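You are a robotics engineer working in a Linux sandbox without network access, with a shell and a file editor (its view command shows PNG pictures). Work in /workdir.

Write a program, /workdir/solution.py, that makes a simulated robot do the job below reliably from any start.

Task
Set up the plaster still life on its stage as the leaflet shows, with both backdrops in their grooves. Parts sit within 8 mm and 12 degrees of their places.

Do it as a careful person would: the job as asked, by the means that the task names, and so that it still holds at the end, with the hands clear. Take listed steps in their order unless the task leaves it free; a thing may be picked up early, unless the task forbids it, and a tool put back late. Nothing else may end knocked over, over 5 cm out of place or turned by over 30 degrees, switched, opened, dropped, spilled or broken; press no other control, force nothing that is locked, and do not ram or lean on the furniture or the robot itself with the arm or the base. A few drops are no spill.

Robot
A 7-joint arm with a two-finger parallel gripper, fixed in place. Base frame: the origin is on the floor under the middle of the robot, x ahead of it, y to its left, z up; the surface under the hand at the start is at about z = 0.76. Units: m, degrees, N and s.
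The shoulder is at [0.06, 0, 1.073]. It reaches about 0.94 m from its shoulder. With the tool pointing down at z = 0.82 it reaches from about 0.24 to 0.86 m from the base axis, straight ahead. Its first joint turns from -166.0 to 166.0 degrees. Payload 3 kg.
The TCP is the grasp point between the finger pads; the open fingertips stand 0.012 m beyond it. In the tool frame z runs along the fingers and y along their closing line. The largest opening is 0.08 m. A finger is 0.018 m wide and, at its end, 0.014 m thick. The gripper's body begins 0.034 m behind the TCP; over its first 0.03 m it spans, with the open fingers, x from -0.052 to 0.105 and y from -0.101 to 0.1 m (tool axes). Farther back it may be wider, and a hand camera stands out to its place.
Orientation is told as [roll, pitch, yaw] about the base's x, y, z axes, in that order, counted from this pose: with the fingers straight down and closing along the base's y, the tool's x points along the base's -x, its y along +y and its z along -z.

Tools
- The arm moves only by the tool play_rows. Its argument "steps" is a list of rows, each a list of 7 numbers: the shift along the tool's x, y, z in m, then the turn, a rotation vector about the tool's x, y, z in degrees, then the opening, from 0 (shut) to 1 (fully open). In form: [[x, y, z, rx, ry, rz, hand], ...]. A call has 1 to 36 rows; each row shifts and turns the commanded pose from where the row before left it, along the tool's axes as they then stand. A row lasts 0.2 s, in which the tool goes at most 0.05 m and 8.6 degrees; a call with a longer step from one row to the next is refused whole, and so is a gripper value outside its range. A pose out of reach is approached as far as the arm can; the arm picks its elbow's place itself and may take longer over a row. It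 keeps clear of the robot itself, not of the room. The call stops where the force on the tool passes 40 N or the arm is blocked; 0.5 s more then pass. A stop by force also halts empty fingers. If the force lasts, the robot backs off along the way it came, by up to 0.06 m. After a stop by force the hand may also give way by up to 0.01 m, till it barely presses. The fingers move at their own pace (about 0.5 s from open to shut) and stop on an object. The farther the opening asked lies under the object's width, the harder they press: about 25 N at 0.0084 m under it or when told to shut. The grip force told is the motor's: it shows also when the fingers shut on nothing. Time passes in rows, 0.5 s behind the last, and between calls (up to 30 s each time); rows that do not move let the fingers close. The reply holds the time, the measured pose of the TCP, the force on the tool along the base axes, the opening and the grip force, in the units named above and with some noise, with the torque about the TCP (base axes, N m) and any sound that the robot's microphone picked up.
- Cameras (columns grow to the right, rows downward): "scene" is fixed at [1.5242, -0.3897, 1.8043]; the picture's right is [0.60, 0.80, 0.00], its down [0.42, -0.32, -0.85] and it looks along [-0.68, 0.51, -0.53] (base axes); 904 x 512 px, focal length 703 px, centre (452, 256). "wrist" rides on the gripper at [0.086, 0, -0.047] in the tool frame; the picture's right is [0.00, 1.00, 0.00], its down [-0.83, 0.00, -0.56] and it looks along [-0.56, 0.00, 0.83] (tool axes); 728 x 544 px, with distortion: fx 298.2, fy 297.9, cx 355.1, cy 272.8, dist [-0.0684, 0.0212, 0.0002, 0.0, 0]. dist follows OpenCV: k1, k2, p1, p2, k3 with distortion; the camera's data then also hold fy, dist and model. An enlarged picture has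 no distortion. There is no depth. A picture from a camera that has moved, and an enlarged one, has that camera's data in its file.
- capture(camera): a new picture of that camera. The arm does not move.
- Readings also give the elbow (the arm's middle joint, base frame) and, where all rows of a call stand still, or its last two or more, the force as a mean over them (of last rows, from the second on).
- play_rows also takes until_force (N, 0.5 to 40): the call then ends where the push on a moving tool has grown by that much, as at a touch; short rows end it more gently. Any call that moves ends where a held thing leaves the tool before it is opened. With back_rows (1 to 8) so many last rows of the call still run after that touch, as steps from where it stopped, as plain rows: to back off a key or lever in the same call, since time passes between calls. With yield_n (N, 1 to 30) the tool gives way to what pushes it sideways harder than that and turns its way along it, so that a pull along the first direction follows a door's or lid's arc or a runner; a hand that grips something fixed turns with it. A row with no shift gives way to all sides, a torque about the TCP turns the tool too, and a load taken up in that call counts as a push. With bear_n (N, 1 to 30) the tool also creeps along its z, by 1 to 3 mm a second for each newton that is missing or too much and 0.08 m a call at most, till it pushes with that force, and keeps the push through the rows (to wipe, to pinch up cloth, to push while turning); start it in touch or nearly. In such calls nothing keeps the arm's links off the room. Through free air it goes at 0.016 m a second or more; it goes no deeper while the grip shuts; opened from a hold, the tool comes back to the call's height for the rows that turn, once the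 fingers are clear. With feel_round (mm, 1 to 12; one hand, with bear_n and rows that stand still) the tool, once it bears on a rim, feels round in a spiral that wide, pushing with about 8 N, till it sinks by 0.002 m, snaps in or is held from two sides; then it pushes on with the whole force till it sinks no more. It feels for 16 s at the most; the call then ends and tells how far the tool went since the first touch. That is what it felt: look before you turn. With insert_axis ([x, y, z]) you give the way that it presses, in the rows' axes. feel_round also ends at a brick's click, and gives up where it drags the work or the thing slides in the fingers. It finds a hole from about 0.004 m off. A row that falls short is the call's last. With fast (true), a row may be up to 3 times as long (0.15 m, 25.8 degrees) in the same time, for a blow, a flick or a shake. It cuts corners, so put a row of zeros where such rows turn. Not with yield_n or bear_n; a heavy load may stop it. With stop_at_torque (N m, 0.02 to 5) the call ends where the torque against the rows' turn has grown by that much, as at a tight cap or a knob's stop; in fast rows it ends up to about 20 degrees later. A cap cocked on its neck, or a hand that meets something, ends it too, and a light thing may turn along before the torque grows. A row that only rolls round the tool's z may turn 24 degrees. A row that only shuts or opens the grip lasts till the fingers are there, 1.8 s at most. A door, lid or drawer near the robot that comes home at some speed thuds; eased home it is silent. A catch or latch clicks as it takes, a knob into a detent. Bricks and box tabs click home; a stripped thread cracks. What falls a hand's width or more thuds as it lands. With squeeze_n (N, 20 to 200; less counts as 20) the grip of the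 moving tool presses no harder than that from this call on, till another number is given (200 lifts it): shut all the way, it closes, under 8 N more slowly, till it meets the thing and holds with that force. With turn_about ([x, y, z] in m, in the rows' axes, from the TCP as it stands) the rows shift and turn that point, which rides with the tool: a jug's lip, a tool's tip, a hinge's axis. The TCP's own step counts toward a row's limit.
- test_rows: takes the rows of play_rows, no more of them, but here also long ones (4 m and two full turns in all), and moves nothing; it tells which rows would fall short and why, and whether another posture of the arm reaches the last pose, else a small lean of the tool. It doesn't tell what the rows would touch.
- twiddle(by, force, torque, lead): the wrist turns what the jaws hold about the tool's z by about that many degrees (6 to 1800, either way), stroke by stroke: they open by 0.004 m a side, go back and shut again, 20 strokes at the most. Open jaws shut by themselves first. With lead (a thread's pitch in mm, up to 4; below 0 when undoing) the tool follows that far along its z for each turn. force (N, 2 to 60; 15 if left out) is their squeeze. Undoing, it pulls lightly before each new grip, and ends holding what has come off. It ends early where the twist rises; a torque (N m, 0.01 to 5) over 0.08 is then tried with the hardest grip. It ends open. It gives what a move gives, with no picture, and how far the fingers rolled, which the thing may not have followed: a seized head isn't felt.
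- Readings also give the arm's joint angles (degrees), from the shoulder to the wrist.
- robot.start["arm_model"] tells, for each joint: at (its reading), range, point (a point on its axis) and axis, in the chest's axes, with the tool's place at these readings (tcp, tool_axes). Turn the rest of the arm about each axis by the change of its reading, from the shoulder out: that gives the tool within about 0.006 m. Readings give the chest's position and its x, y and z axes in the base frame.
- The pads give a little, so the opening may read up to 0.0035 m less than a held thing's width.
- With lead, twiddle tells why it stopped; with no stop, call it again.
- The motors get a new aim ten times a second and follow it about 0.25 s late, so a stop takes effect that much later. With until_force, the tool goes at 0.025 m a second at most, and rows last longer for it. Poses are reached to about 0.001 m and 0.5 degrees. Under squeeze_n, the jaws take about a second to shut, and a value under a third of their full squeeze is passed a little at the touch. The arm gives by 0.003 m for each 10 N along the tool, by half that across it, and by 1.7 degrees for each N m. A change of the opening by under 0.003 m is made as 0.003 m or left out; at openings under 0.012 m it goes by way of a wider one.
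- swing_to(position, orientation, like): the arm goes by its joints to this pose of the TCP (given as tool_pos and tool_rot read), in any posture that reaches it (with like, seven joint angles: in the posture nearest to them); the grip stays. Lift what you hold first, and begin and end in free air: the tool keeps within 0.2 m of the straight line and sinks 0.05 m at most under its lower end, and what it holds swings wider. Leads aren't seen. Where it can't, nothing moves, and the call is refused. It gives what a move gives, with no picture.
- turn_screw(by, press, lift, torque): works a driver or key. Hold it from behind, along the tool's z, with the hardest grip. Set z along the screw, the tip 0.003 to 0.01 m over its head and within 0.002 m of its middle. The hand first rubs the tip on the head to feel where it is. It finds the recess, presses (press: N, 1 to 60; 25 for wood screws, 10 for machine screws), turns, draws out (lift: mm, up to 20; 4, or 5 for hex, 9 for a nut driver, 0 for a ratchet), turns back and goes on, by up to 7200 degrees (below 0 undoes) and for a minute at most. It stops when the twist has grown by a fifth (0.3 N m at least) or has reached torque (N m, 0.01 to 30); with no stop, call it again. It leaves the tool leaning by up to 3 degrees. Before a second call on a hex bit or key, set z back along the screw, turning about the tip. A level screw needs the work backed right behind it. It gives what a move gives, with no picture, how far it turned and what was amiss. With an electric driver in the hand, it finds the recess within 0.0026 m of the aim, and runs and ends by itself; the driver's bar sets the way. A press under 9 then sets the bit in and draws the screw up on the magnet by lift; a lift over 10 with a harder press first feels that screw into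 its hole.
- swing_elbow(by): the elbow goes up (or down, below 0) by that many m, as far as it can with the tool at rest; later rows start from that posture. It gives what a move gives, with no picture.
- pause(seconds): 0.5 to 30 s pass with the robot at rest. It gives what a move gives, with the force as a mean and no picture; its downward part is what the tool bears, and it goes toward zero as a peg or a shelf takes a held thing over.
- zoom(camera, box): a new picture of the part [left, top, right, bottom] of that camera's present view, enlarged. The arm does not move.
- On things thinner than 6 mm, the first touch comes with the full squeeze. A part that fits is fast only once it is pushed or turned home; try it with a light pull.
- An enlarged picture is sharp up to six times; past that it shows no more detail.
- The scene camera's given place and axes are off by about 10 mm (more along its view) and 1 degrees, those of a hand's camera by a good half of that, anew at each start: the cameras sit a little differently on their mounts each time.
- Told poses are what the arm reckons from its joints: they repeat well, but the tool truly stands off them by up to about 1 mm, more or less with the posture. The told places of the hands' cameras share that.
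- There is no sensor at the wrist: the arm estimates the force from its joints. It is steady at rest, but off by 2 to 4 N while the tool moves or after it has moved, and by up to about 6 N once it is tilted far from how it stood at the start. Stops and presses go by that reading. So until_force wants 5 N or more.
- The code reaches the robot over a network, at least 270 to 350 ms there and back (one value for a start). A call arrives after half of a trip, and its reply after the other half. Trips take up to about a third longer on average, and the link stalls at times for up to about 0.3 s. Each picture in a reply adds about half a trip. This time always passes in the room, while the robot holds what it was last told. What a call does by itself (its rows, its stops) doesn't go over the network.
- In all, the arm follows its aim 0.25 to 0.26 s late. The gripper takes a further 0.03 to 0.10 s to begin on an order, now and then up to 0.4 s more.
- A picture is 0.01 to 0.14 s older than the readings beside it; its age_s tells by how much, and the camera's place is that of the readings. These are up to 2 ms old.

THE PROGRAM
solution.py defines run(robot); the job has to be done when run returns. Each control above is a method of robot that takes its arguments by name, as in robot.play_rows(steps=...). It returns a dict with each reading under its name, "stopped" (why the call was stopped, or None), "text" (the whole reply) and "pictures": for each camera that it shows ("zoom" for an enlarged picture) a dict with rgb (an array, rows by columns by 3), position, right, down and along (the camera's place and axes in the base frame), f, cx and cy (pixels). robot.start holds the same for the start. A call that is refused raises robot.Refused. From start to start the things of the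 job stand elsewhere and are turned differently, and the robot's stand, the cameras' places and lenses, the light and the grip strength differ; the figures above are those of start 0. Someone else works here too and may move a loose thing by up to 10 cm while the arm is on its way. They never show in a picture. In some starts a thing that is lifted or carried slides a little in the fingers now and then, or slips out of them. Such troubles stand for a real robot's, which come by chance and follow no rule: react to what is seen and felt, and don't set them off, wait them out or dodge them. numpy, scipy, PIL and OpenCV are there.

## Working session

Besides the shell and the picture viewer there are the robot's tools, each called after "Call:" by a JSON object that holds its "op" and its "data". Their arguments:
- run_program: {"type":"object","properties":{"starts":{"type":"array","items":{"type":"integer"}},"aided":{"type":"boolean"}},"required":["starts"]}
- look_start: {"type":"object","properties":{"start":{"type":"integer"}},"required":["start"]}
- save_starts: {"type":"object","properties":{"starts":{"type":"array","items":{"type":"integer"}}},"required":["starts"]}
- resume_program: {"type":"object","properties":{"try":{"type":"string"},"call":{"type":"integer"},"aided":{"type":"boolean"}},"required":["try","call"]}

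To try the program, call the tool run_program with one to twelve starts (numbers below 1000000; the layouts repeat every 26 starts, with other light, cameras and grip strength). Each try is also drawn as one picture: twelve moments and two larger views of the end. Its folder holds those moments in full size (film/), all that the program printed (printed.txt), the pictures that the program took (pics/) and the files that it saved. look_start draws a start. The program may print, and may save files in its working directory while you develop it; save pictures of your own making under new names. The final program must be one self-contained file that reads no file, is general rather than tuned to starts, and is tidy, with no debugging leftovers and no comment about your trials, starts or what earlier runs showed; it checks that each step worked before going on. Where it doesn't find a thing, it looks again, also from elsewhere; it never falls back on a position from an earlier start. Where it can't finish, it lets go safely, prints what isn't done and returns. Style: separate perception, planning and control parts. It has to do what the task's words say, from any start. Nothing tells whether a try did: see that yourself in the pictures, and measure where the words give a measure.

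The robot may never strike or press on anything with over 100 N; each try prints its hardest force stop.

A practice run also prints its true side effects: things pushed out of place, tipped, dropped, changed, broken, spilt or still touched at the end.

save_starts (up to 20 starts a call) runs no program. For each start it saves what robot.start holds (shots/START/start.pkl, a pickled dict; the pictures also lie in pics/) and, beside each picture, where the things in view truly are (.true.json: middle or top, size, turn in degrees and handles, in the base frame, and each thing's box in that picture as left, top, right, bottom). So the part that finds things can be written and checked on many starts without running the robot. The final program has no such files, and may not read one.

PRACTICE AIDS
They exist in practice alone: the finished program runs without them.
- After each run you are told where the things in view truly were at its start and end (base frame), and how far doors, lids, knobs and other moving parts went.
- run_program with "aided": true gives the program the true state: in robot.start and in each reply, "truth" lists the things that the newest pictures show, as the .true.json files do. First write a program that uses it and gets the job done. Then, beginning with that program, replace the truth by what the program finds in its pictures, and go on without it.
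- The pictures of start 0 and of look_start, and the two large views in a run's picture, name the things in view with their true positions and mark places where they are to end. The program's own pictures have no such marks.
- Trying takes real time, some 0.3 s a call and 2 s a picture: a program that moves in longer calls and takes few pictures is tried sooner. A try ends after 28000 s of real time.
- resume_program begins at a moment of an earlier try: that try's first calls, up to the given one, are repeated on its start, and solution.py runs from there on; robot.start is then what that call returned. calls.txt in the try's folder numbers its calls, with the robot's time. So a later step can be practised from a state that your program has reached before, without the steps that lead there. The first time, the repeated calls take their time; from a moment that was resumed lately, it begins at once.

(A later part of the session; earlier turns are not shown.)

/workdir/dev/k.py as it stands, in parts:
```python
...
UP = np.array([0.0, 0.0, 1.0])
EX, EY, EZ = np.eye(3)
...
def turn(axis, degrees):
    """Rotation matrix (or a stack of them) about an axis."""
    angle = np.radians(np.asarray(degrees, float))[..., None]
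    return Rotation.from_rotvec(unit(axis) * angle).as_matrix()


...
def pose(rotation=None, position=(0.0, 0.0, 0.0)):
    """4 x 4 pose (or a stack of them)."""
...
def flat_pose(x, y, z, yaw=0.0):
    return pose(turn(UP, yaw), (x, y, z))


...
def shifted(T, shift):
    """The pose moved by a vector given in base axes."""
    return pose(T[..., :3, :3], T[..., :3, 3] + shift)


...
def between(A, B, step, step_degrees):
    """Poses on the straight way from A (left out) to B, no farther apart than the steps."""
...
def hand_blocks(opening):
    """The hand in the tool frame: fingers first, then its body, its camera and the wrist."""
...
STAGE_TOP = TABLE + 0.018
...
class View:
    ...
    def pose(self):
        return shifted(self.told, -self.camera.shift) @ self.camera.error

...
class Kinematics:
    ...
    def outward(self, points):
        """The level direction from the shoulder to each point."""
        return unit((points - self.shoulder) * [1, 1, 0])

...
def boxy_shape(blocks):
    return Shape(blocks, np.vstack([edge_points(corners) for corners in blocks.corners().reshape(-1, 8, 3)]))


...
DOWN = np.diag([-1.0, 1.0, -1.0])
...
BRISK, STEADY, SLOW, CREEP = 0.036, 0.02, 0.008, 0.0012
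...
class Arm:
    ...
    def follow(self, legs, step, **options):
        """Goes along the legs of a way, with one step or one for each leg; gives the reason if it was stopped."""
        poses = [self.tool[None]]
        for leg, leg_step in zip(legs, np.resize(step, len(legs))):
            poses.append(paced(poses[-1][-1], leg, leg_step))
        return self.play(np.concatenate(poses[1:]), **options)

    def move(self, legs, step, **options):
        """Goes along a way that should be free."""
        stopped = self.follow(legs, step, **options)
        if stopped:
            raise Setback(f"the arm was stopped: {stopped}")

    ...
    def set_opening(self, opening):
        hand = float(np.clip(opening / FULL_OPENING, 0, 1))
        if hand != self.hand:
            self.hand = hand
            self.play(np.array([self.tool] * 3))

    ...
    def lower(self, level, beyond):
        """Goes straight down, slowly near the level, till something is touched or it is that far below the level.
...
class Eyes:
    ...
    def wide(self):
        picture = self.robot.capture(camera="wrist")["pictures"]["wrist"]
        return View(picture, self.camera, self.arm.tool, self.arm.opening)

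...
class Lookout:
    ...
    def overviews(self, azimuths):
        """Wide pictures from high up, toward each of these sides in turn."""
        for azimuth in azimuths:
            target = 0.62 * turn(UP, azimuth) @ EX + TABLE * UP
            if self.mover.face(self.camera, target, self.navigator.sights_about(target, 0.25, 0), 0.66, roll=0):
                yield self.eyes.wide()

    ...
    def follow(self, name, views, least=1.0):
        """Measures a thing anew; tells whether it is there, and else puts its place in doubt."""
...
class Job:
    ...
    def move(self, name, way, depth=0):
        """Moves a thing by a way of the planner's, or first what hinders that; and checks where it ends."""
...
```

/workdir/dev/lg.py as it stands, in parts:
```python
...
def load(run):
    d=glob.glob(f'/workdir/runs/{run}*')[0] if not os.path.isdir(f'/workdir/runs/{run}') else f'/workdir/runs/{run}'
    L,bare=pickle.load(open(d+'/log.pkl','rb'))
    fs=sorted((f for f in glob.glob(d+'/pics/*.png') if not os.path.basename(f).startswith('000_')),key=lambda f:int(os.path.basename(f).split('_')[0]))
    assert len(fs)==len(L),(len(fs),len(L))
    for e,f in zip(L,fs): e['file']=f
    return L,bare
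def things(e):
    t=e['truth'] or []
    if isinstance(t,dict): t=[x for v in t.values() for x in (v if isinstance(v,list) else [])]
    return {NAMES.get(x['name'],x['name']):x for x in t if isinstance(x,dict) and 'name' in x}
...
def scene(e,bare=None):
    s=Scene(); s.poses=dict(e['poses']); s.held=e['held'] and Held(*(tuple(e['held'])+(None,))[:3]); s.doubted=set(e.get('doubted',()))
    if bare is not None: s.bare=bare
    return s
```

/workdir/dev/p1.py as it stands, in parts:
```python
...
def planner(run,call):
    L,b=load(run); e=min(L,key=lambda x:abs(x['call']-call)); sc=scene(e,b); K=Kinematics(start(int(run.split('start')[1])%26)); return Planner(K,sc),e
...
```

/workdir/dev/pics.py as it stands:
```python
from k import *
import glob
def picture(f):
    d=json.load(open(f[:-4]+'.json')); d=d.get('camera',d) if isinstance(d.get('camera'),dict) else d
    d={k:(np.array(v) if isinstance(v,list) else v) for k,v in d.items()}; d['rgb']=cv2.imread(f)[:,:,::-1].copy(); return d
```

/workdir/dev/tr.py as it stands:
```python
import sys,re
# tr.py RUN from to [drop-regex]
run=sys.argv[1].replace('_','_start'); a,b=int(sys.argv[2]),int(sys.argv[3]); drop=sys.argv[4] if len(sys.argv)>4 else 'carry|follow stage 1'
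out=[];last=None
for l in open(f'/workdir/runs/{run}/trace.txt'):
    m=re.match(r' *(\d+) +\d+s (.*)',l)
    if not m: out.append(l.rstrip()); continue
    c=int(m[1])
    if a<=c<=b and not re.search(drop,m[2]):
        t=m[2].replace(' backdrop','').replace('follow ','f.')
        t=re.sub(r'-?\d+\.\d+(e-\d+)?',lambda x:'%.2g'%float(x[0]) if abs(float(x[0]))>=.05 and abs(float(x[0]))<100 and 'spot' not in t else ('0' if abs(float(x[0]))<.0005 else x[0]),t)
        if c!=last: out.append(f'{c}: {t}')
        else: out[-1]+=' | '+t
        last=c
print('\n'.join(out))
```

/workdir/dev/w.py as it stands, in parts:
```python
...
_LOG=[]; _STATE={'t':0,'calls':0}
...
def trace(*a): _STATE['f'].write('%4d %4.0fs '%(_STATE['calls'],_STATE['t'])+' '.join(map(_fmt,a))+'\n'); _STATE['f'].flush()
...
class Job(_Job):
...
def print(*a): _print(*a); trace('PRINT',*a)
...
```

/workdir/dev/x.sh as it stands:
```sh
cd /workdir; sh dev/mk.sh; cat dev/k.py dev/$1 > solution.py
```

```bash
cd /workdir; cat src/30_finding.py
```

```text
# ======================================================================================
# Perception: finding the things
# ======================================================================================

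COARSE = (0.02, 0.015, 0.01, 0.007, 0.004, 0.003, 0.002, 0.002)
FINE = (0.005, 0.003, 0.002, 0.0015)


def stage_outline():
    outline = Outline("slate", 0.005).add_solid(STAGE.corners())
    for backdrop in BACKDROPS.values():
        slot = rectangle(backdrop.half[0] + GROOVE_END_PLAY, GROOVE_HALF_WIDTH, -backdrop.on_stage[2, 3])
        outline.add_patch(apply(backdrop.on_stage, slot), UP, dark=True)
    for out in (LINE_HALF_WIDTH, -LINE_HALF_WIDTH):
        for name, corners in (("cube", rectangle(0.0259 + out, 0.0259 + out)), ("tube", ring(0.023 + out, 0, 36)),
                              ("prism", ring(0.0261 + out / np.cos(np.pi / 6), 0, 6))):
            outline.add_patch(apply(MARKS[name], corners), UP, dark=out < 0)
    return outline


def part_outline(name, material):
    if name == "ball":
        return BallOutline(material, BALL_RADIUS)
    outline = Outline(material, 0.006 if name in ("cube", "prism") else 0.009).add_solid(VERTICES[name])
    for z in (1, -1) if name == "tube" else ():
        outline.add_patch(ring(BORE_RADIUS, z * HALF_HEIGHT[name], 20), z * UP, dark=True)
    return outline


OUTLINES = {
    "stage": [stage_outline()],
    "board": [Outline("wood", 0.01).add_solid(BOARD.corners())],
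    "leaflet": [Outline("paper", 0.01).add_solid(LEAFLET_SHEET.corners())],
    **{name: [Outline(backdrop.material, 0.006).add_solid(CORNERS * backdrop.half, creases=False)]
       for name, backdrop in BACKDROPS.items()},
    **{name: [part_outline(name, "plaster")] for name in PARTS},
}
SHADED_OUTLINES = {name: [part_outline(name, "shaded plaster")] for name in PARTS}


def backdrop_in(base, name):
    """A backdrop's pose in the frame of the stage or of the cast board."""
    return BACKDROPS[name].on_stage if base == "stage" else BACKDROPS[name].on_board


def gauge_colours(camera, view):
    """First guess of the colour cast and the gain, from the light things in a wide picture."""
    _, warmth, light = view.colour_terms()
    bright = (light > np.percentile(light, 60)) & (warmth < 0.7) & (view.clear > 0)
    camera.neutral = float(np.median(warmth[bright])) - 0.06
    camera.level = 0.5 * float(np.percentile(light, 90))


def gauge_colours_on_stage(camera, stage, views):
    """The colour cast and the gain, from the stage's own colour."""
    points = apply(stage, grid(np.linspace(-0.09, 0.1, 12), np.linspace(-0.07, 0.06, 9), [0]))
    warmth, light = zip(*([np.median(v.sample(term, points)[v.sees(points)]) for term in v.colour_terms()[1:]]
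                          for v in views if v.sees(points).any()))
    camera.neutral, camera.level = float(np.median(warmth)) + 0.15, float(np.median(light))


def search_level(views, probes, height, count):
    """The likeliest poses of a thing that stands level, anywhere within the arm's reach.

    A probe is a material and the points of the thing's frame where it should show."""
    cell, size, border = 0.01, 220, 45
    xy = (grid(np.arange(size), np.arange(size)) - size / 2) * cell
    maps = {}
    for material, points in probes:
        for z in np.unique(points[:, 2].round(3)):
            plane = np.column_stack([xy, np.full(len(xy), height + z)])
            seen = np.array([v.sees(plane) for v in views])
            likeness = np.array([v.likeness(material, plane) for v in views])
            mean = (likeness * seen).sum(0) / np.maximum(seen.sum(0), 1)
            maps[material, z] = np.pad(mean.reshape(size, size).astype(np.float32), border)
    yaws = np.arange(0, 360, 6.0)
    scores = np.ones((len(yaws), size, size), np.float32)
    for score, yaw in zip(scores, yaws):
        for material, points in probes:
            cells = np.round(points @ turn(UP, yaw).T / cell).astype(int) + border
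            score *= 0.1 + sum(maps[material, z][i:i + size, j:j + size]
                               for (i, j, _), z in zip(cells, points[:, 2].round(3))) / len(points)
    peaks = np.flatnonzero(scores == ndimage.maximum_filter(scores, 7, mode="wrap"))
    turns, cells = np.divmod(peaks[np.argsort(-scores.ravel()[peaks])[:count]], size * size)
    return pose(turn(UP, yaws[turns]), np.column_stack([xy[cells], np.full(len(cells), height)]))


def slab_probes(material, half_x, half_y):
    inside = grid(np.linspace(-1, 1, 7) * (half_x - 0.012), np.linspace(-1, 1, 5) * (half_y - 0.012), [0])
    around = grid(np.linspace(-1, 1, 9), np.linspace(-1, 1, 7), [0])
    around = around[np.abs(around).max(1) == 1] * [half_x + 0.015, half_y + 0.015, 0]
    return [(material, inside), ("cloth", around)]


def jolts(shift, yaws=(0,)):
    """Small level moves, to start a fit from."""
    moves = grid([0, -shift, shift], [0, -shift, shift], [0], yaws)
    return pose(turn(UP, moves[:, 3]), moves[:, :3])


def find_base(base, standing, views, screens=None, near=None):
    """The stage or the cast board, with the named backdrops in it: anywhere, and also round where it is expected."""
    outlines = OUTLINES[base]
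    probes = slab_probes(outlines[0].material, *BASES[base].halves[0, :2])
    for name in standing:
        half, material, T = BACKDROPS[name].half, BACKDROPS[name].material, backdrop_in(base, name)
        probes.append((material, apply(T, grid(np.linspace(-0.7, 0.7, 5), [0], [-0.4, 0.1, 0.6]) * half)))
        outlines = outlines + [Outline(material, 0.01).add_solid(apply(T, CORNERS * half), creases=False)]
    guesses = search_level(views, probes, TABLE + 2 * BASES[base].halves[0, 2], 8)
    guesses = [guesses, guesses @ pose(turn(UP, 180)), guesses[:3, None] @ jolts(0.015, [-5, 5])]
    if near is not None:
        guesses.append(near @ jolts(0.025))
    guesses = np.concatenate([np.reshape(T, (-1, 4, 4)) for T in guesses])
    if near is not None:
        guesses = guesses[pose_gap(guesses, near)[1] < 100]
    return best_fit(outlines, guesses, views, COARSE, ON_LEVEL, screens)


def follow_base(base, T, views, screens):
    """Fits the stage or the cast board near this pose. A fit farther off has to be clearly better, and good."""
    near, near_support = best_fit(OUTLINES[base], T, views, FINE + (0.001,), ON_LEVEL, screens)
    guesses = T @ np.concatenate([jolts(0.007), jolts(0.025)[1:]])
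    far, far_support = best_fit(OUTLINES[base], guesses, views, COARSE[2:] + (0.001,), ON_LEVEL, screens)
    if far_support < 1.25 * near_support:
        return near, near_support
    return far, far_support * (far_support > 0.5) * (pose_gap(T, far)[0] < 0.015)


def find_leaflet(views):
    """The leaflet, which stands facing the robot's side of the table."""
    lean = turn(EX, -LEAFLET_LEAN)
    sheet = grid(np.linspace(-0.19, 0.19, 9), [0], [0.03, 0.09, 0.15, 0.21, 0.27]) @ lean.T
    around = np.vstack([grid(np.linspace(-0.2, 0.2, 9), [0], [-0.02, 0.325]),
                        grid([-0.235, 0.235], [0], [0.03, 0.09, 0.15, 0.21, 0.27])]) @ lean.T
    guesses = search_level(views, [("print", sheet), ("cloth", around)], TABLE, 30)
    facing = np.sum(guesses[:, :2, 1] * guesses[:, :2, 3], 1) > 0
    guesses = guesses[facing][:12] if facing.any() else guesses
    return best_fit(OUTLINES["leaflet"], guesses, views, (0.04, 0.03) + COARSE, ON_LEVEL)


def fill(material, points, views, screens):
    """The share of the points in the open that show the material."""
    return np.concatenate([v.likeness(material, points)[v.sees(points, screens)] for v in views] + [[0.0]]).mean()


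def face_points(name):
    return grid(np.linspace(-0.85, 0.85, 6), [0], np.linspace(-0.75, 0.85, 5)) * BACKDROPS[name].half


def backdrop_fill(name, T, views, screens):
    return ramp(fill(BACKDROPS[name].material, apply(T, face_points(name)), views, screens), 0.45, 0.75)


def fit_in_slot(name, slot, views, screens):
    """A backdrop that stands at a groove: seated in it, with either end still up, or on top; and its support.

    It is given upright, however it leans in the groove's play."""
    cocked = np.degrees(GROOVE_DEPTH / (2 * BACKDROPS[name].half[0]))
    leans = pose(turn(EX, [-2, 0, 2]), np.outer([1, 0, -1], 0.002 * EY))
    freedom = np.vstack([ON_LEVEL, np.append(np.zeros(3), slot[:3, 0])])
    fits = []
    for tip, rise, starts in ((0, 0, [0]), (cocked, 0.5, [-0.003, -0.012]), (-cocked, 0.5, [0.003, 0.012]), (0, 1, [0])):
        seat = slot @ pose(turn(EY, tip), rise * GROOVE_DEPTH * UP)
        guesses = shifted(seat, np.outer(starts, slot[:3, 0]))[:, None] @ leans
        T, support = best_fit(OUTLINES[name], guesses, views, (0.007,) + FINE + (0.0015,), freedom, screens)
        along, across, _ = apply(inverse(slot), T[:3, 3])
        support *= ramp(abs(across), 0.012, 0.008) * ramp(abs(along) / (0.02 if rise else 0.004), 1.6, 1)
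        if rise == 1:
            fits.append((support, flat_pose(*T[:3, 3], yaw_of(T)), T, support))
        elif rise:
            fits.append((support, shifted(seat, along * slot[:3, 0]), T, support))
        else:
            fits.append((1.2 * support, seat, T, support))
    _, upright, T, support = max(fits, key=lambda fit: fit[0])
    trace("seat", name, np.array([f[3] for f in fits]), (inverse(slot) @ T)[:3, 3] * 1000)
    return upright, support * backdrop_fill(name, T, views, screens)


def fit_loose_backdrop(name, guesses, stage, views, screens, solids):
    """The best fit of a backdrop that is in no groove, and its support.

    It has to rest on something, and must not cover marks of the stage that show."""
    half = BACKDROPS[name].half
    fits = fit_poses(OUTLINES[name], guesses, views, COARSE, FREE, screens)
    supports = edge_support(OUTLINES[name], fits, views, 0.001, screens)
    marks = [(view, match_edges(view, OUTLINES["stage"][0], stage[None], 0.002, screens)) for view in views]
    for k, T in enumerate(fits):
        cover = Blocks(T, half + [-0.008, 0.002, -0.008])
        covered = np.concatenate([m.strength[cover.crossed(view.eye, m.point)] for view, m in marks] + [np.zeros(30)])
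        gap = solids.distance(apply(T, grid(np.linspace(-1, 1, 15), [0], np.linspace(-1, 1, 11)) * half)).min()
        supports[k] *= (ramp(covered.mean(), 0.35, 0.15) * backdrop_fill(name, T, views, screens)
                        * ramp(shown(name, T, views, screens), 0.7, 1.4)
                        * ramp(gap + GROOVE_DEPTH * (abs(T[2, 1]) < 0.1), -0.009, -0.004) * ramp(gap, 0.011, 0.006))
    return fits[np.argmax(supports)], supports.max()


def loose_backdrop_guesses(name, views, centre, radius, screens):
    """Poses near the centre, standing, leaning or lying, at which a backdrop would fill a plain patch of a view."""
    half, material, cell = BACKDROPS[name].half, BACKDROPS[name].material, 0.012
    steps, heights = np.arange(-radius - 0.13, radius + 0.13, cell), TABLE + np.arange(0.002, 0.24, cell)
    points, shape = grid(centre[0] + steps, centre[1] + steps, heights), (len(steps), len(steps), len(heights))
    seen = np.array([view.sees(points, screens) for view in views])
    likeness = np.array([view.likeness(material, points) for view in views])
    coloured = ((likeness * seen).sum(0) / np.maximum(seen.sum(0), 1)) ** 3
    likely = (coloured > 0.5) & (np.linalg.norm((points - centre)[:, :2], axis=1) < radius) & (seen.sum(0) > 1)
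    rim = grid(np.linspace(-1, 1, 6), [0], np.linspace(-1, 1, 5))
    face, rim = face_points(name), rim[np.abs(rim).max(1) == 1] * (half + 0.016)
    weights = np.append(np.full(len(face), 1 / len(face)), np.full(len(rim), -0.7 / len(rim)))
    yaw, lean, roll = grid(np.arange(0, 360, 12), np.arange(0, 91, 15), [0, 90]).T
    attitudes = turn(UP, yaw) @ turn(EX, lean) @ turn(EY, roll)
    offsets = np.round(np.vstack([face, rim]) @ np.swapaxes(attitudes, 1, 2) / cell).astype(int)
    guesses = []
    for view, in_view in zip(views, seen):
        patch = view.sample(view.patches(material), points, cv2.INTER_NEAREST).astype(int) * in_view
        sizes = np.bincount(patch[likely], minlength=2)
        for number in [number for number in np.argsort(-sizes)[:4] if number and sizes[number] > 25]:
            volume = (coloured * np.where(in_view, patch == number, 0.6)).reshape(shape)
            middles = np.flatnonzero(likely & (patch == number))
            best = []
            for R, offset in zip(attitudes, offsets):
                at = middles[np.abs(points[middles, 2] - np.abs(R[2]) @ half - BOARD_TOP) < 0.02]
                if len(at):
                    cells = np.array(np.unravel_index(at, shape))[..., None] + offset.T[:, None]
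                    scores = volume.ravel()[np.ravel_multi_index(cells, shape, mode="clip")] @ weights
                    best.append((scores.max(), pose(R, points[at[np.argmax(scores)]])))
            guesses += sorted(best, key=lambda guess: -guess[0])[:10]
    return np.reshape([T for _, T in sorted(guesses, key=lambda guess: -guess[0])], (-1, 4, 4))


def calibrate(camera, stage, views):
    """Finds the error of the camera's mount from several views of the stage; gives its pose and support."""
    camera.learn_mount(views)
    outlines = OUTLINES["stage"]
    sightings = []
    for view in views:
        T, _ = best_fit(outlines, stage @ jolts(0.014), [view], COARSE[1:5], FREE[[0, 1, 2, 5]])
        T, support = best_fit(outlines, T, [view], COARSE[3:] + (0.001,))
        if support > 0.45:
            sightings.append((view, inverse(view.pose) @ T))
    if len(sightings) < 4:
        return stage, 0.0
    for scale in (0.02, 0.004, 0.001, 0.0004, 0.0004):
        rows, offsets, weights = [], [], []
        for view, sighting in sightings:
            seen = view.pose @ sighting
            m = match_edges(view, outlines[0], seen[None], 0.001)
            expected = apply(stage @ inverse(seen), m.point)
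            R = view.pose[:3, :3]
            of_stage = np.hstack([m.normal, np.cross(expected - stage[:3, 3], m.normal)]) @ ON_LEVEL.T
            rows.append(np.hstack([of_stage, -m.normal @ R, -np.cross(m.point - view.eye, m.normal) @ R]))
            offsets.append(m.offset + np.sum((m.point - expected) * m.normal, 1))
            weights.append(m.length * m.strength)
        J, offset, weight = map(np.concatenate, (rows, offsets, weights))
        Jw = J * (weight / (1 + (offset / scale) ** 2))[:, None]
        move = np.linalg.solve(Jw.T @ J + np.diag([1e-4, 1e-4, 1e-6] + [3e-4] * 3 + [1e-5] * 3), Jw.T @ offset)
        stage = pose(turn(UP, np.degrees(move[2])) @ stage[:3, :3], stage[:3, 3] + [move[0], move[1], 0])
        camera.error = camera.error @ nudge(move[3:])
    return stage, edge_support(outlines, stage, views)[0]


def plaster_spots(views, centre, radius, screens, solids):
    """Places near the centre where every view shows a patch of plaster with something else round it; best first."""
    cell = 0.006
    steps = np.arange(-radius, radius, cell)
    heights = TABLE + np.array([0.02, 0.034, 0.048, 0.07, 0.09])
    points = grid(centre[0] + steps, centre[1] + steps, heights)
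    cores, contrasts = [], []
    for view in views:
        scale = view.f / max((np.append(centre[:2], BOARD_TOP) - view.eye) @ view.pose[:3, 2], 0.1)
        bore = cv2.getStructuringElement(cv2.MORPH_ELLIPSE, (int(BORE_RADIUS * scale) * 2 + 3,) * 2)
        white = view.layer("lit plaster")[..., 3]
        white = cv2.morphologyEx(cv2.medianBlur(white, 5), cv2.MORPH_CLOSE, bore)
        core = view.sample(cv2.GaussianBlur(white, (0, 0), 0.007 * scale), points)
        wide = view.sample(cv2.blur(white, (int(0.1 * scale),) * 2), points)
        seen = view.sees(points, screens)
        cores.append(np.where(seen, core, np.nan))
        contrasts.append(np.where(seen, core - wide, np.nan))
    seen = np.isfinite(cores).sum(0)
    core = np.nansum(cores, 0) / np.maximum(seen, 1)
    score = core ** 3 * np.nansum(contrasts, 0) / (seen + 1) * (solids.distance(points) > 0.012)
    score = score.reshape(len(steps), len(steps), len(heights))
    peaks = np.flatnonzero((score == ndimage.maximum_filter(score, (9, 9, 7))) & (score > 0.03))
    return points[peaks[np.argsort(-score.ravel()[peaks])]]


def leaning(tilt, count):
    """Rotations that lean the z axis by this much, toward evenly spread sides."""
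    return turn(UP, np.arange(count) * 360 / count) @ turn(EY, tilt)


def spun(rotations, degrees):
    return np.concatenate([rotations @ turn(UP, d) for d in degrees])


ATTITUDES = {
    "cube": np.concatenate([spun(leaning(0, 1), (0, 22, 45, 67)), spun(leaning(24, 8), (0, 30, 60))]),
    "tube": np.concatenate([leaning(0, 1), leaning(25, 6), leaning(55, 10), leaning(90, 16)[:8]]),
    "cone": np.concatenate([leaning(0, 1), leaning(25, 8), leaning(65, 8), leaning(105, 14)]),
    "ball": leaning(0, 1),
    "prism": spun(np.concatenate([leaning(0, 1), leaning(25, 6), leaning(90, 16)[:8]]), (0, 30)),
}


def surface_points(vertices):
    """Points spread over a part's surface, drawn in a little."""
    hull, spread = ConvexHull(vertices), np.random.default_rng(0)
    faces = vertices[hull.simplices]
    areas = np.linalg.norm(np.cross(faces[:, 1] - faces[:, 0], faces[:, 2] - faces[:, 0]), axis=1)
    faces = faces[spread.choice(len(faces), 300, p=areas / areas.sum())]
    points = np.sum(faces * spread.dirichlet([1, 1, 1], len(faces))[..., None], 1)
    return points - 0.003 * unit(points - points.mean(0))


BODIES = {name: surface_points(vertices) for name, vertices in VERTICES.items()}


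def shown(name, T, views, screens):
    """How many views' worth of a thing's edges lie in the open."""
    total = 0.0
    for view in views:
        _, points, _, length, _ = OUTLINES[name][0].visible(T[None], view.eye)
        total += length @ view.sees(points, screens) / length.sum()
    return total


def plaster_support(name, T, views, screens, solids):
    """How well a part at this pose is borne out: by its edges, by plaster all over it, and by resting on something."""
    filled = fill("plaster", apply(T, BODIES[name]), views, screens)
    gap = solids.distance(apply(T, VERTICES[name])).min()
    edges = edge_support(OUTLINES[name], T, views, 0.001, screens)[0]
    return edges * ramp(filled, 0.45, 0.85) * ramp(gap, 0.012, 0.004) * ramp(gap, -0.014, -0.006)


def identify_part(spot, views, screens, solids):
    """The part, lying any way, that fits a spot of plaster best: its name, pose and support."""
    fits = []
    for name, R in ATTITUDES.items():
        T, _ = best_fit(OUTLINES[name], pose(R, spot - R @ BODIES[name].mean(0)), views, COARSE, FREE, screens)
        seen = ramp(shown(name, T, views, screens), 0.7, 1.7)
        fits.append((name, T, seen * plaster_support(name, T, views, screens, solids)))
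    return max(fits, key=lambda fit: fit[2])


def follow_part(name, T, views, screens, solids, freedom=FREE):
    """Fits a part that should be near this pose; gives its pose and support."""
    guesses = shifted(T, jolts(0.006)[:, :3, 3])
    T, _ = best_fit(OUTLINES[name], guesses, views, COARSE[3:] + (0.0015,), freedom, screens)
    return T, plaster_support(name, T, views, screens, solids)


def follow_staged_part(name, T, views, screens):
    """Fits a part that should stand upright on the stage near this pose, maybe in deep shade."""
    T, edges = best_fit(SHADED_OUTLINES[name], T @ jolts(0.006), views, COARSE[3:] + (0.0015,), ON_LEVEL, screens)
    return T, edges * ramp(fill("plaster", apply(T, BODIES[name]), views, screens), 0.15, 0.35)


def shows_cloth(view, points):
    """Whether the view shows the table's cloth at each of the points."""
    red, green, blue = np.log(view.sample(cv2.GaussianBlur(view.rgb, (0, 0), view.f / 130), points) + 6.0).T
    return view.sees(points) & (green - blue > 0.45) & (red - green > 0.1) & (red - green < 0.8)
```

View /workdir/runs/023_start1/film.png

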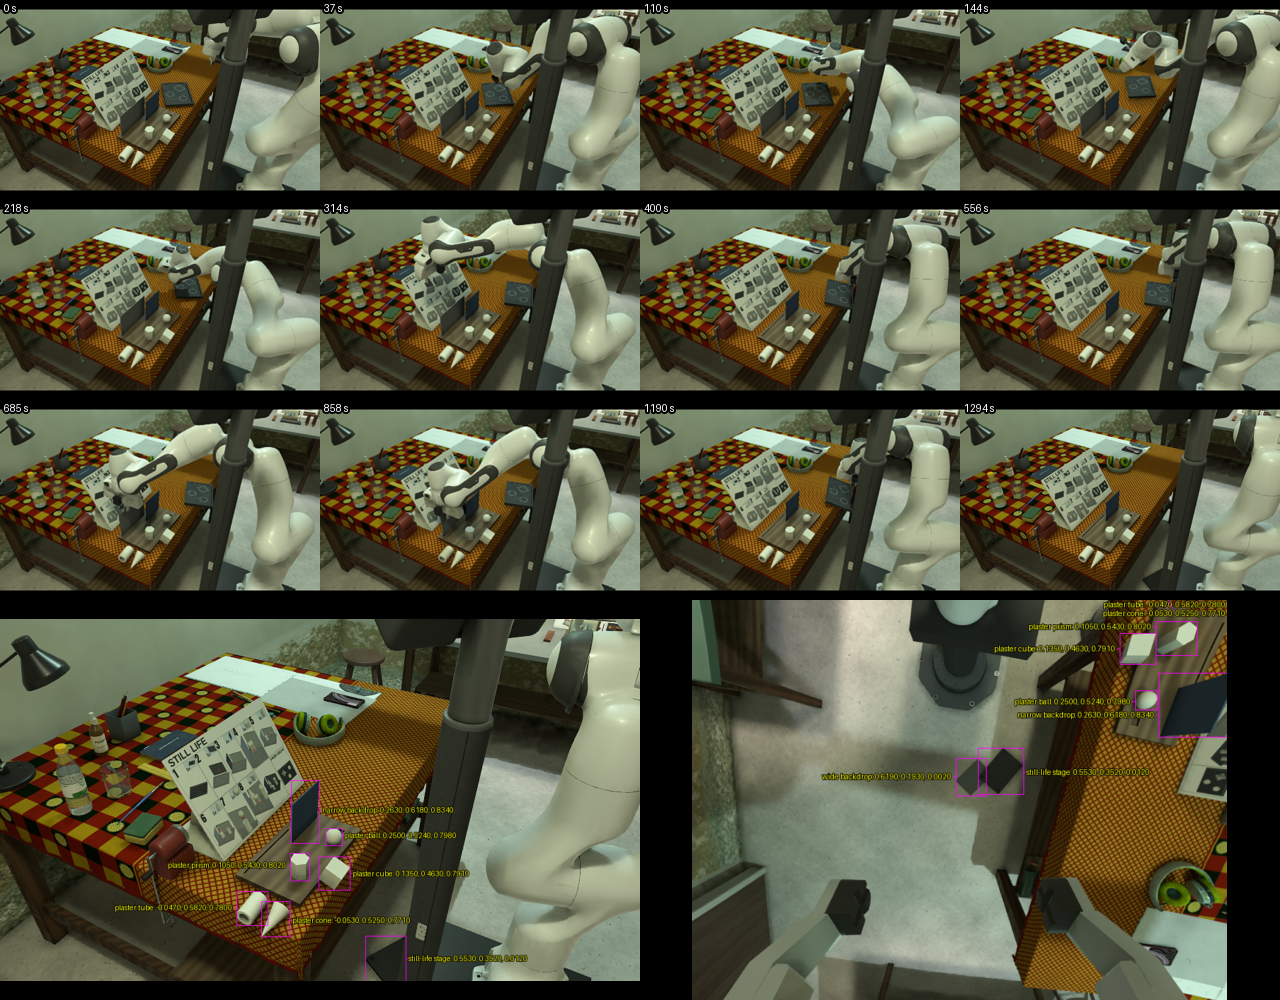

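```bash
cd /workdir/dev; python tr.py 023_1 0 400 'follow|seat|spot' | head -70; cat truth.py bench.py | head -70
```

```text
4: overview stage 0.54 | overview 0.46 0.28
15: calibration 0.78 5 [-0.9,-2.3,-3.7]
23: STEP wide | wish [-0.02,-0.026,0.] | stage push 2.9 [-38.,-16,0.] 30 45
27: PRINT Setback: the arm was stopped: stopped in row 10: the force on the tool changed by as much 
39: search stage 0.59 [87,18] | STEP wide | wish [-0.073,-0.082,0.] | stage push 19 [23,-60,0.] 30 53
49: search stage 0.66 [16.,-43] | stage push 17 [9.2,-63,0.] 30 54
58: search stage 0.66 [7.6,-46] | stage push 20 [5.,-64,0.] 30 68
67: search stage 0.66 [2.2,-48] | stage push 11 [-62,0.1,0.] 30 54
76: search stage 0.55 [-45,-3.6]
81: plan wide True 0.23 [63.,0.,43.] 0 99 0
89: grip wide 0.0038 0.004 [-2.3,0.3,1.5]
90: carry 0 0 113
97: beside -1.6 False
98: carry 0 0 113
102: beside -2.5 False
103: carry 0 0 113
107: beside -3.2 False
108: carry 0 0 113
112: beside -1.8 False
113: carry 0 0 113
117: beside -2.3 False
118: PRINT Setback: the wide did not go into its groove.
119: carry 0 0 1e+02
126: beside 11 True
130: dip 0.92 -0.1 [0.7,-0.4,0.7]
132: dip 0.25 -5.2 [1.,1.5,-0.6]
134: down [-0.53,0.22,1] [1.8,2.2,0.5]
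144: STEP wide
148: plan wide True 0.23 [63.,0.,43.] 0 1e+02 0
156: grip wide 0.0038 0.004 [-1.7,1.1,0.2]
157: carry 0 0 113
164: beside -3.5 False
165: carry 0 0 113
169: beside -3.3 False
170: carry 0 0 113
174: beside -3.4 False
175: carry 0 0 113
179: beside -2.4 False
180: carry 0 0 113
184: beside -2.8 False
185: PRINT Setback: the wide did not go into its groove.
186: carry 0 0 100
193: beside 11 True
197: dip 0.45 0.2 [-0.6,-1.3,2.2]
199: dip 0.49 -5.5 [-0.5,1.,-0.4]
201: down [0.051,0.63,0.9] [-1.7,1.5,0.2]
211: STEP wide
215: plan wide True 0.23 [63.,0.,43.] 0 100 0
223: grip wide 0.0038 0.004 [-2.7,2.6,1.8]
224: carry 0 0 113
231: beside -2.2 False
232: carry 0 0 113
236: beside -3 False
237: carry 0 0 113
241: beside -2.4 False
242: carry 0 0 113
246: beside -2.6 False
247: carry 0 0 113
251: beside -2.5 False
252: PRINT Setback: the wide did not go into its groove.
253: carry 0 0 100
260: beside 12 True
264: dip 1.1 -5.5 [-0.3,1.1,-0.2]
266: down [1.1,1.2,1.3] [-0.1,1.6,2.3]
276: STEP wide
280: plan wide True 0.23 [63.,0.,43.] 0 100 0
288: grip wide 0.0038 0.004 [-0.7,0.9,-0.3]
289: carry 0 0 113
296: beside -1.4 False
297: carry 0 0 113
import json,glob,pickle,numpy as np
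def truth(s):
    th={}
    for f in sorted(glob.glob(f'/workdir/shots/{s}/pics/*.true.json')):
        for t in json.load(open(f))['things']: th.setdefault(t['name'],t)
    return th
def start(s): return pickle.load(open(f'/workdir/shots/{s}/start.pkl','rb'))
from lg import *
def sets(pattern,limit=10**9):
    """yields (run, callers, entries, bare)"""
    for d in sorted(glob.glob(f'/workdir/runs/{pattern}*')):
        run=os.path.basename(d)
        try: L,b=load(run)
        except Exception as x: print(run,x); continue
        G=[]
        for e in L:
            if e['call']>limit: break
            w=[f for f in e['who'] if f not in('close','wide','call')]
            key=(tuple(w),tuple(sorted(e['poses'])),tuple(np.concatenate([T[:3,3] for T in e['poses'].values()] or [[0]]).round(6)))
            lim=4 if w[1] in('hunt_part','examine_board','views_round') else 3 if w[1]=='inspect' else 2
            if G and G[-1][0]==key and w[0]=='views_of' and len(G[-1][1])<lim: G[-1][1].append(e)
            else: G.append((key,[e]))
        for key,es in G: yield run,key[0],es,b
def views(es):
    vs=[view(es[0])]; return vs+[view(e,vs[0].camera) for e in es[1:]]
def truths(es):
    th={}
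    for e in es: th.update(things(e))
    return th
def true_scene(es,bare):
    s=scene(es[0],bare)
    for n in PARTS: s.poses.pop(n,None)
    return s
```

```bash
cd /workdir/dev; cat > w1.py <<'E'

def _truth(self,name):
    self.lookout.eyes.wide()
    t=_LOG[-1]['truth']
    if isinstance(t,dict): t=[x for v in t.values() for x in (v if isinstance(v,list) else [])]
    return [(np.array(x['centre']),x['yaw']) for x in t if isinstance(x,dict) and name in x.get('name','')]
def _drill(self):
    view=next(self.lookout.overviews((50,)))
    c,yaw=_truth(self,'stage')[0]
    self.scene.poses.update(stage=flat_pose(c[0],c[1],STAGE_TOP,yaw),leaflet=flat_pose(2,2,0.76))
    K=self.planner.kinematics; arm=self.arm
    for opening,press,off,ang in ((0.08,0.001,0.0,0),(0.08,0.004,0.0,180),(0.0,0.003,0.04,0),(0.08,0.003,0.04,60),(0.08,0.003,0.04,200)):
        c,yaw=_truth(self,'stage')[0]
        inward=-K.outward(c); p=np.append(c[:2],STAGE_TOP)+off*inward
        R=turn(UP,np.degrees(np.arctan2(-inward[1],-inward[0])))@turn(EY,-20)@DOWN
        tips=boxy_shape(hand_blocks(opening)[[0,3]]).points@R.T; low=tips[tips[:,2]<tips[:,2].min()+1e-3].mean(0)
        T=pose(R,p-low); arm.set_opening(opening)
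        arm.move([between(arm.tool,shifted(T,0.05*UP),0.01,5)],STEADY)
        touched=arm.lower(T[2,3],0.006); z=arm.tool[2,3]-T[2,3]
        a=shifted(arm.tool,-press*UP); way=0.03*turn(UP,ang)@inward
        arm.follow([a],CREEP); f0=arm.force; st=arm.follow([shifted(a,way)],0.004); f1=arm.force
        arm.move([shifted(arm.tool,0.1*UP)],SLOW)
        c2,yaw2=_truth(self,'stage')[0]
        trace('drag',opening,press,off,touched,z*1000,f0,f1,st,'want',way*1000,'got',(c2-c)*1000,yaw2-yaw)
Job.run=_drill
E
cat wrap.py w1.py > w.py; sh x.sh w.py; python - <<'E'
from lg import *
L,b=load('023_start1'); print(list(things(L[3]).values())[0])
E
```

```text
{'name': 'still-life stage', 'centre': [0.523, 0.591, 0.769], 'size': [0.24, 0.17, 0.018], 'yaw': -146.0, 'tilt': 0, 'foot_top_z': [0.76, 0.778]}
```

Call:
{"op": "run_program", "data": {"starts": [1,3,5,13], "aided": true}}

```text
start 1: the program ran to its end; ended at 103 s after 40 calls; force stops 2, the hardest at 40 N; side effects: none; picture: runs/025_start1/film.png
truly, at the start (base frame, m): still-life stage middle [0.523, 0.591, 0.769], turned -146.0 degrees; wide backdrop middle [0.144, 0.664, 0.834], turned -3.0 degrees; narrow backdrop middle [0.265, 0.62, 0.834], turned -3.0 degrees; plaster cube middle [0.135, 0.464, 0.791], turned 93.0 degrees; plaster tube middle [-0.047, 0.582, 0.78], turned 92.0 degrees; plaster cone middle [-0.053, 0.525, 0.771], turned 28.0 degrees; plaster ball middle [0.251, 0.525, 0.798], turned -122.0 degrees; plaster prism middle [0.105, 0.545, 0.802], turned 128.0 degrees
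truly, at the end (base frame, m): still-life stage middle [0.518, 0.584, 0.769], turned -146.0 degrees; wide backdrop middle [0.144, 0.664, 0.834], turned -3.0 degrees; narrow backdrop middle [0.265, 0.62, 0.834], turned -3.0 degrees; plaster cube middle [0.135, 0.464, 0.791], turned 93.0 degrees; plaster tube middle [-0.047, 0.582, 0.78], turned 92.0 degrees; plaster cone middle [-0.053, 0.525, 0.771], turned 28.0 degrees; plaster ball middle [0.251, 0.525, 0.798], turned -122.0 degrees; plaster prism middle [0.105, 0.545, 0.802], turned 128.0 degrees; cast board middle [0.185, 0.585, 0.768], turned -3.0 degrees; still-life leaflet middle [0.268, 0.84, 0.893], turned 0.0 degrees; eraser case lid middle [0.52, 0.947, 0.787], turned to -0.0 degrees (shut 0.0, open 120.0); folding headphones middle [0.788, 0.868, 0.784], turned 0.0 degrees; eraser case middle [0.52, 0.95, 0.773], turned 0.0 degrees; plain ear cup middle [0.801, 0.83, 0.801], turned to 0.0 degrees (shut 0.0, open 95.0)
truly, parts that move: eraser case lid turns from 0 (shut) to 120 (open) degrees: -0 at the start, -0 to -0 on the way, -0 at the end; plain ear cup turns from 0 (shut) to 95 (open) degrees: 0 at the start, 0 to 0 on the way, 0 at the end; keyed ear cup turns from 0 (shut) to 95 (open) degrees: 0 at the start, 0 to 0 on the way, 0 at the end
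Not done: wide backdrop, narrow backdrop, cube, tube, cone, ball, prism.

start 3: the program ran to its end; ended at 103 s after 40 calls; force stops 2, the hardest at 40 N; side effects: none; picture: runs/025_start3/film.png
truly, at the start (base frame, m): still-life stage middle [0.517, 0.643, 0.769], turned 11.0 degrees; wide backdrop middle [0.123, 0.704, 0.834], turned -5.0 degrees; narrow backdrop middle [0.242, 0.656, 0.834], turned -5.0 degrees; plaster cube middle [0.117, 0.575, 0.8], turned -5.0 degrees; plaster tube middle [-0.044, 0.664, 0.78], turned -95.0 degrees; plaster cone middle [0.032, 0.55, 0.816], turned -129.0 degrees; plaster ball middle [0.384, 0.583, 0.782], turned -154.0 degrees; plaster prism middle [0.187, 0.543, 0.802], turned -125.0 degrees
truly, at the end (base frame, m): still-life stage middle [0.514, 0.634, 0.769], turned 11.0 degrees; wide backdrop middle [0.123, 0.704, 0.834], turned -5.0 degrees; narrow backdrop middle [0.242, 0.656, 0.834], turned -5.0 degrees; plaster cube middle [0.117, 0.575, 0.8], turned -5.0 degrees; plaster tube middle [-0.044, 0.664, 0.78], turned -95.0 degrees; plaster cone middle [0.032, 0.55, 0.816], turned -129.0 degrees; plaster ball middle [0.379, 0.581, 0.782], turned -156.0 degrees; plaster prism middle [0.187, 0.543, 0.802], turned -125.0 degrees; cast board middle [0.161, 0.624, 0.768], turned -5.0 degrees; still-life leaflet middle [0.268, 0.89, 0.893], turned 0.0 degrees; eraser case lid middle [0.52, 0.997, 0.787], turned to -0.0 degrees (shut 0.0, open 120.0); eraser case middle [0.52, 1.0, 0.773], turned 0.0 degrees; folding headphones middle [0.788, 0.918, 0.784], turned 0.0 degrees; plain ear cup middle [0.801, 0.88, 0.801], turned to 0.0 degrees (shut 0.0, open 95.0)
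truly, parts that move: eraser case lid turns from 0 (shut) to 120 (open) degrees: -0 at the start, -0 to -0 on the way, -0 at the end; plain ear cup turns from 0 (shut) to 95 (open) degrees: 0 at the start, 0 to 0 on the way, 0 at the end; keyed ear cup turns from 0 (shut) to 95 (open) degrees: 0 at the start, 0 to 0 on the way, 0 at the end
Not done: wide backdrop, narrow backdrop, cube, tube, cone, ball, prism.

start 5: the program ran to its end; ended at 103 s after 40 calls; force stops 2, the hardest at 40 N; side effects: none; picture: runs/025_start5/film.png
truly, at the start (base frame, m): still-life stage middle [0.577, 0.605, 0.769], turned 175.0 degrees; wide backdrop middle [0.175, 0.681, 0.834], turned 0.0 degrees; narrow backdrop middle [0.298, 0.643, 0.834], turned 0.0 degrees; plaster cube middle [0.18, 0.553, 0.8], turned 0.0 degrees; plaster tube middle [0.072, 0.627, 0.81], turned 86.0 degrees; plaster cone middle [0.087, 0.553, 0.816], turned -33.0 degrees; plaster ball middle [0.325, 0.545, 0.798], turned -92.0 degrees; plaster prism middle [0.25, 0.532, 0.802], turned -119.0 degrees; cast board middle [0.22, 0.605, 0.768], turned 0.0 degrees
truly, at the end (base frame, m): still-life stage middle [0.573, 0.598, 0.769], turned 175.0 degrees; plaster cube middle [0.18, 0.553, 0.8], turned 0.0 degrees; plaster tube middle [0.072, 0.627, 0.81], turned 86.0 degrees; plaster ball middle [0.325, 0.545, 0.798], turned -92.0 degrees; plaster prism middle [0.25, 0.532, 0.802], turned -119.0 degrees; still-life leaflet middle [0.318, 0.84, 0.893], turned 0.0 degrees; cast board middle [0.22, 0.605, 0.768], turned 0.0 degrees; eraser case lid middle [0.57, 0.947, 0.787], turned to -0.0 degrees (shut 0.0, open 120.0); eraser case middle [0.57, 0.95,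 0.773], turned 0.0 degrees; folding headphones middle [0.838, 0.868, 0.784], turned 0.0 degrees; plain ear cup middle [0.851, 0.83, 0.801], turned to 0.0 degrees (shut 0.0, open 95.0)
truly, parts that move: eraser case lid turns from 0 (shut) to 120 (open) degrees: -0 at the start, -0 to -0 on the way, -0 at the end; plain ear cup turns from 0 (shut) to 95 (open) degrees: 0 at the start, 0 to 0 on the way, 0 at the end; keyed ear cup turns from 0 (shut) to 95 (open) degrees: 0 at the start, 0 to 0 on the way, 0 at the end
Not done: wide backdrop, narrow backdrop, cube, tube, cone, ball, prism.

start 13: the program ran to its end; ended at 102 s after 40 calls; force stops 2, the hardest at 40 N; side effects: none; picture: runs/025_start13/film.png
truly, at the start (base frame, m): still-life stage middle [0.554, 0.593, 0.769], turned -7.0 degrees; wide backdrop middle [0.175, 0.677, 0.834], turned 1.0 degrees; narrow backdrop middle [0.299, 0.64, 0.834], turned 1.0 degrees; plaster cube middle [0.307, 0.57, 0.8], turned 169.0 degrees; plaster tube middle [0.117, 0.635, 0.81], turned -169.0 degrees; plaster cone middle [0.099, 0.568, 0.816], turned -30.0 degrees; plaster ball middle [0.378, 0.538, 0.798], turned -176.0 degrees; plaster prism middle [0.338, 0.693, 0.802], turned 148.0 degrees
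truly, at the end (base frame, m): still-life stage middle [0.549, 0.585, 0.769], turned -7.0 degrees; plaster cube middle [0.307, 0.57, 0.8], turned 169.0 degrees; plaster ball middle [0.378, 0.538, 0.798], turned -176.0 degrees; cast board middle [0.221, 0.601, 0.768], turned 1.0 degrees; still-life leaflet middle [0.318, 0.84, 0.893], turned 0.0 degrees; eraser case lid middle [0.57, 0.947, 0.787], turned to -0.0 degrees (shut 0.0, open 120.0); eraser case middle [0.57, 0.95, 0.773], turned 0.0 degrees; folding headphones middle [0.838, 0.868, 0.784], turned 0.0 degrees; plain ear cup middle [0.851, 0.83, 0.801], turned to 0.0 degrees (shut 0.0, open 95.0)
truly, parts that move: eraser case lid turns from 0 (shut) to 120 (open) degrees: -0 at the start, -0 to -0 on the way, -0 at the end; plain ear cup turns from 0 (shut) to 95 (open) degrees: 0 at the start, 0 to 0 on the way, 0 at the end; keyed ear cup turns from 0 (shut) to 95 (open) degrees: 0 at the start, 0 to 0 on the way, 0 at the end
Not done: wide backdrop, narrow backdrop, cube, tube, cone, ball, prism.
```

```bash
cd /workdir; for s in 1 3 5 13; do cat runs/025_start$s/trace.txt; done
```

```text
  10   27s drag 0.08 0.001 0 True 0.546 [-1.2,-0.6,3.2] [0.4,2.1,6.7] None want [-18.5,-23.6,0.] got [-2.,-2.,0.] 0
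  15   41s STOP stopped in row 2: the force on the tool passed its limit at 40 N (the readings are from af
  17   44s drag 0.08 0.004 0 True 0.546 [-3.3,-1.,8.3] [-1.8,0.5,2.4] stopped in row 2: the force on the tool passed its limit at 40 N (the readings are from af want [18.5,23.6,0.] got [0.,0.,0.] 0
  25   65s drag 0 0.003 0.04 True 0.246 [0.2,-0.1,6.] [0.7,1.1,9.1] None want [-18.5,-23.6,0.] got [-3.,-4.,0.] 0
  33   85s drag 0.08 0.003 0.04 True 0.346 [-1.7,-1.2,7.4] [-3.2,2.4,10.6] None want [11.2,-27.8,0.] got [0.,-1.,0.] 0
  38   98s STOP stopped in row 4: the force on the tool passed its limit at 40 N (the readings are from af
  40  102s drag 0.08 0.003 0.04 True 0.546 [-2.4,-1.1,7.4] [-2.7,0.1,4.4] stopped in row 4: the force on the tool passed its limit at 40 N (the readings are from af want [9.3,28.5,0.] got [0.,0.,0.] 0
  40  102s PRINT Not done: wide backdrop, narrow backdrop, cube, tube, cone, ball, prism.
  40  102s real 116 cpu 2.53
  10   29s drag 0.08 0.001 0 True 0.546 [-1.1,0.,3.7] [0.4,-0.2,5.6] None want [-17.4,-24.5,0.] got [-2.,-4.,0.] 0
  15   42s STOP stopped in row 4: the force on the tool passed its limit at 40 N (the readings are from af
  17   46s drag 0.08 0.004 0 True 0.746 [0.,-1.7,6.] [-2.1,-3.,2.6] stopped in row 4: the force on the tool passed its limit at 40 N (the readings are from af want [17.4,24.4,0.] got [0.,1.,0.] 0
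  25   66s drag 0 0.003 0.04 True 0.646 [-1.5,-2.7,6.7] [2.4,3.1,11.4] None want [-17.4,-24.4,0.] got [-2.,-4.,0.] 0
  33   86s drag 0.08 0.003 0.04 True 0.646 [0.5,-0.8,5.5] [-2.4,3.,9.2] None want [12.5,-27.3,0.] got [1.,-2.,0.] 0
  38   99s STOP stopped in row 3: the force on the tool passed its limit at 40 N (the readings are from af
  40  103s drag 0.08 0.003 0.04 True 0.546 [-0.9,-2.1,6.4] [-1.4,-1.2,1.9] stopped in row 3: the force on the tool passed its limit at 40 N (the readings are from af want [8.1,28.9,0.] got [0.,0.,0.] 0
  40  103s PRINT Not done: wide backdrop, narrow backdrop, cube, tube, cone, ball, prism.
  40  103s real 119 cpu 1.95
  10   28s drag 0.08 0.001 0 True 0.146 [0.3,2.5,1.3] [0.,5.6,2.9] None want [-19.5,-22.8,0.] got [-2.,-3.,0.] 0
  15   42s STOP stopped in row 4: the force on the tool passed its limit at 40 N (the readings are from af
  17   46s drag 0.08 0.004 0 True 0.146 [-3.1,1.2,6.6] [-1.4,-0.5,4.6] stopped in row 4: the force on the tool passed its limit at 40 N (the readings are from af want [19.5,22.8,0.] got [0.,0.,0.] 0
  25   66s drag 0 0.003 0.04 True 0.146 [-1.7,1.,4.9] [3.,5.2,7.1] None want [-19.5,-22.8,0.] got [-2.,-3.,0.] 0
  33   86s drag 0.08 0.003 0.04 True 0.146 [-1.,2.4,2.5] [-0.8,5.2,7.6] None want [10.,-28.3,0.] got [0.,-2.,0.] 0
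  38   99s STOP stopped in row 4: the force on the tool passed its limit at 40 N (the readings are from af
  40  103s drag 0.08 0.003 0.04 True 0.246 [-1.2,1.4,5.1] [-2.5,4.1,0.5] stopped in row 4: the force on the tool passed its limit at 40 N (the readings are from af want [10.6,28.1,0.] got [0.,1.,0.] 0
  40  103s PRINT Not done: wide backdrop, narrow backdrop, cube, tube, cone, ball, prism.
  40  103s real 116 cpu 1.96
  10   28s drag 0.08 0.001 0 True -0.354 [1.,-0.3,3.7] [2.2,0.,5.5] None want [-19.2,-23.,0.] got [-2.,-3.,0.] 0
  15   41s STOP stopped in row 3: the force on the tool passed its limit at 40 N (the readings are from af
  17   44s drag 0.08 0.004 0 True -0.354 [0.3,-1.,7.] [-1.1,-0.3,2.] stopped in row 3: the force on the tool passed its limit at 40 N (the readings are from af want [19.2,23.,0.] got [0.,0.,0.] 0
  25   65s drag 0 0.003 0.04 True -0.554 [-0.2,-2.,6.2] [4.6,3.2,11.2] None want [-19.2,-23.,0.] got [-3.,-4.,0.] 0
  33   85s drag 0.08 0.003 0.04 True -0.454 [1.1,0.1,7.7] [-0.5,2.6,10.9] None want [10.3,-28.2,0.] got [0.,-2.,0.] 0
  38   98s STOP stopped in row 3: the force on the tool passed its limit at 40 N (the readings are from af
  40  102s drag 0.08 0.003 0.04 True -0.354 [-4.1,-3.8,12.4] [-0.6,-0.8,0.9] stopped in row 3: the force on the tool passed its limit at 40 N (the readings are from af want [10.2,28.2,0.] got [0.,1.,0.] 0
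  40  102s PRINT Not done: wide backdrop, narrow backdrop, cube, tube, cone, ball, prism.
  40  102s real 116 cpu 2.1
```

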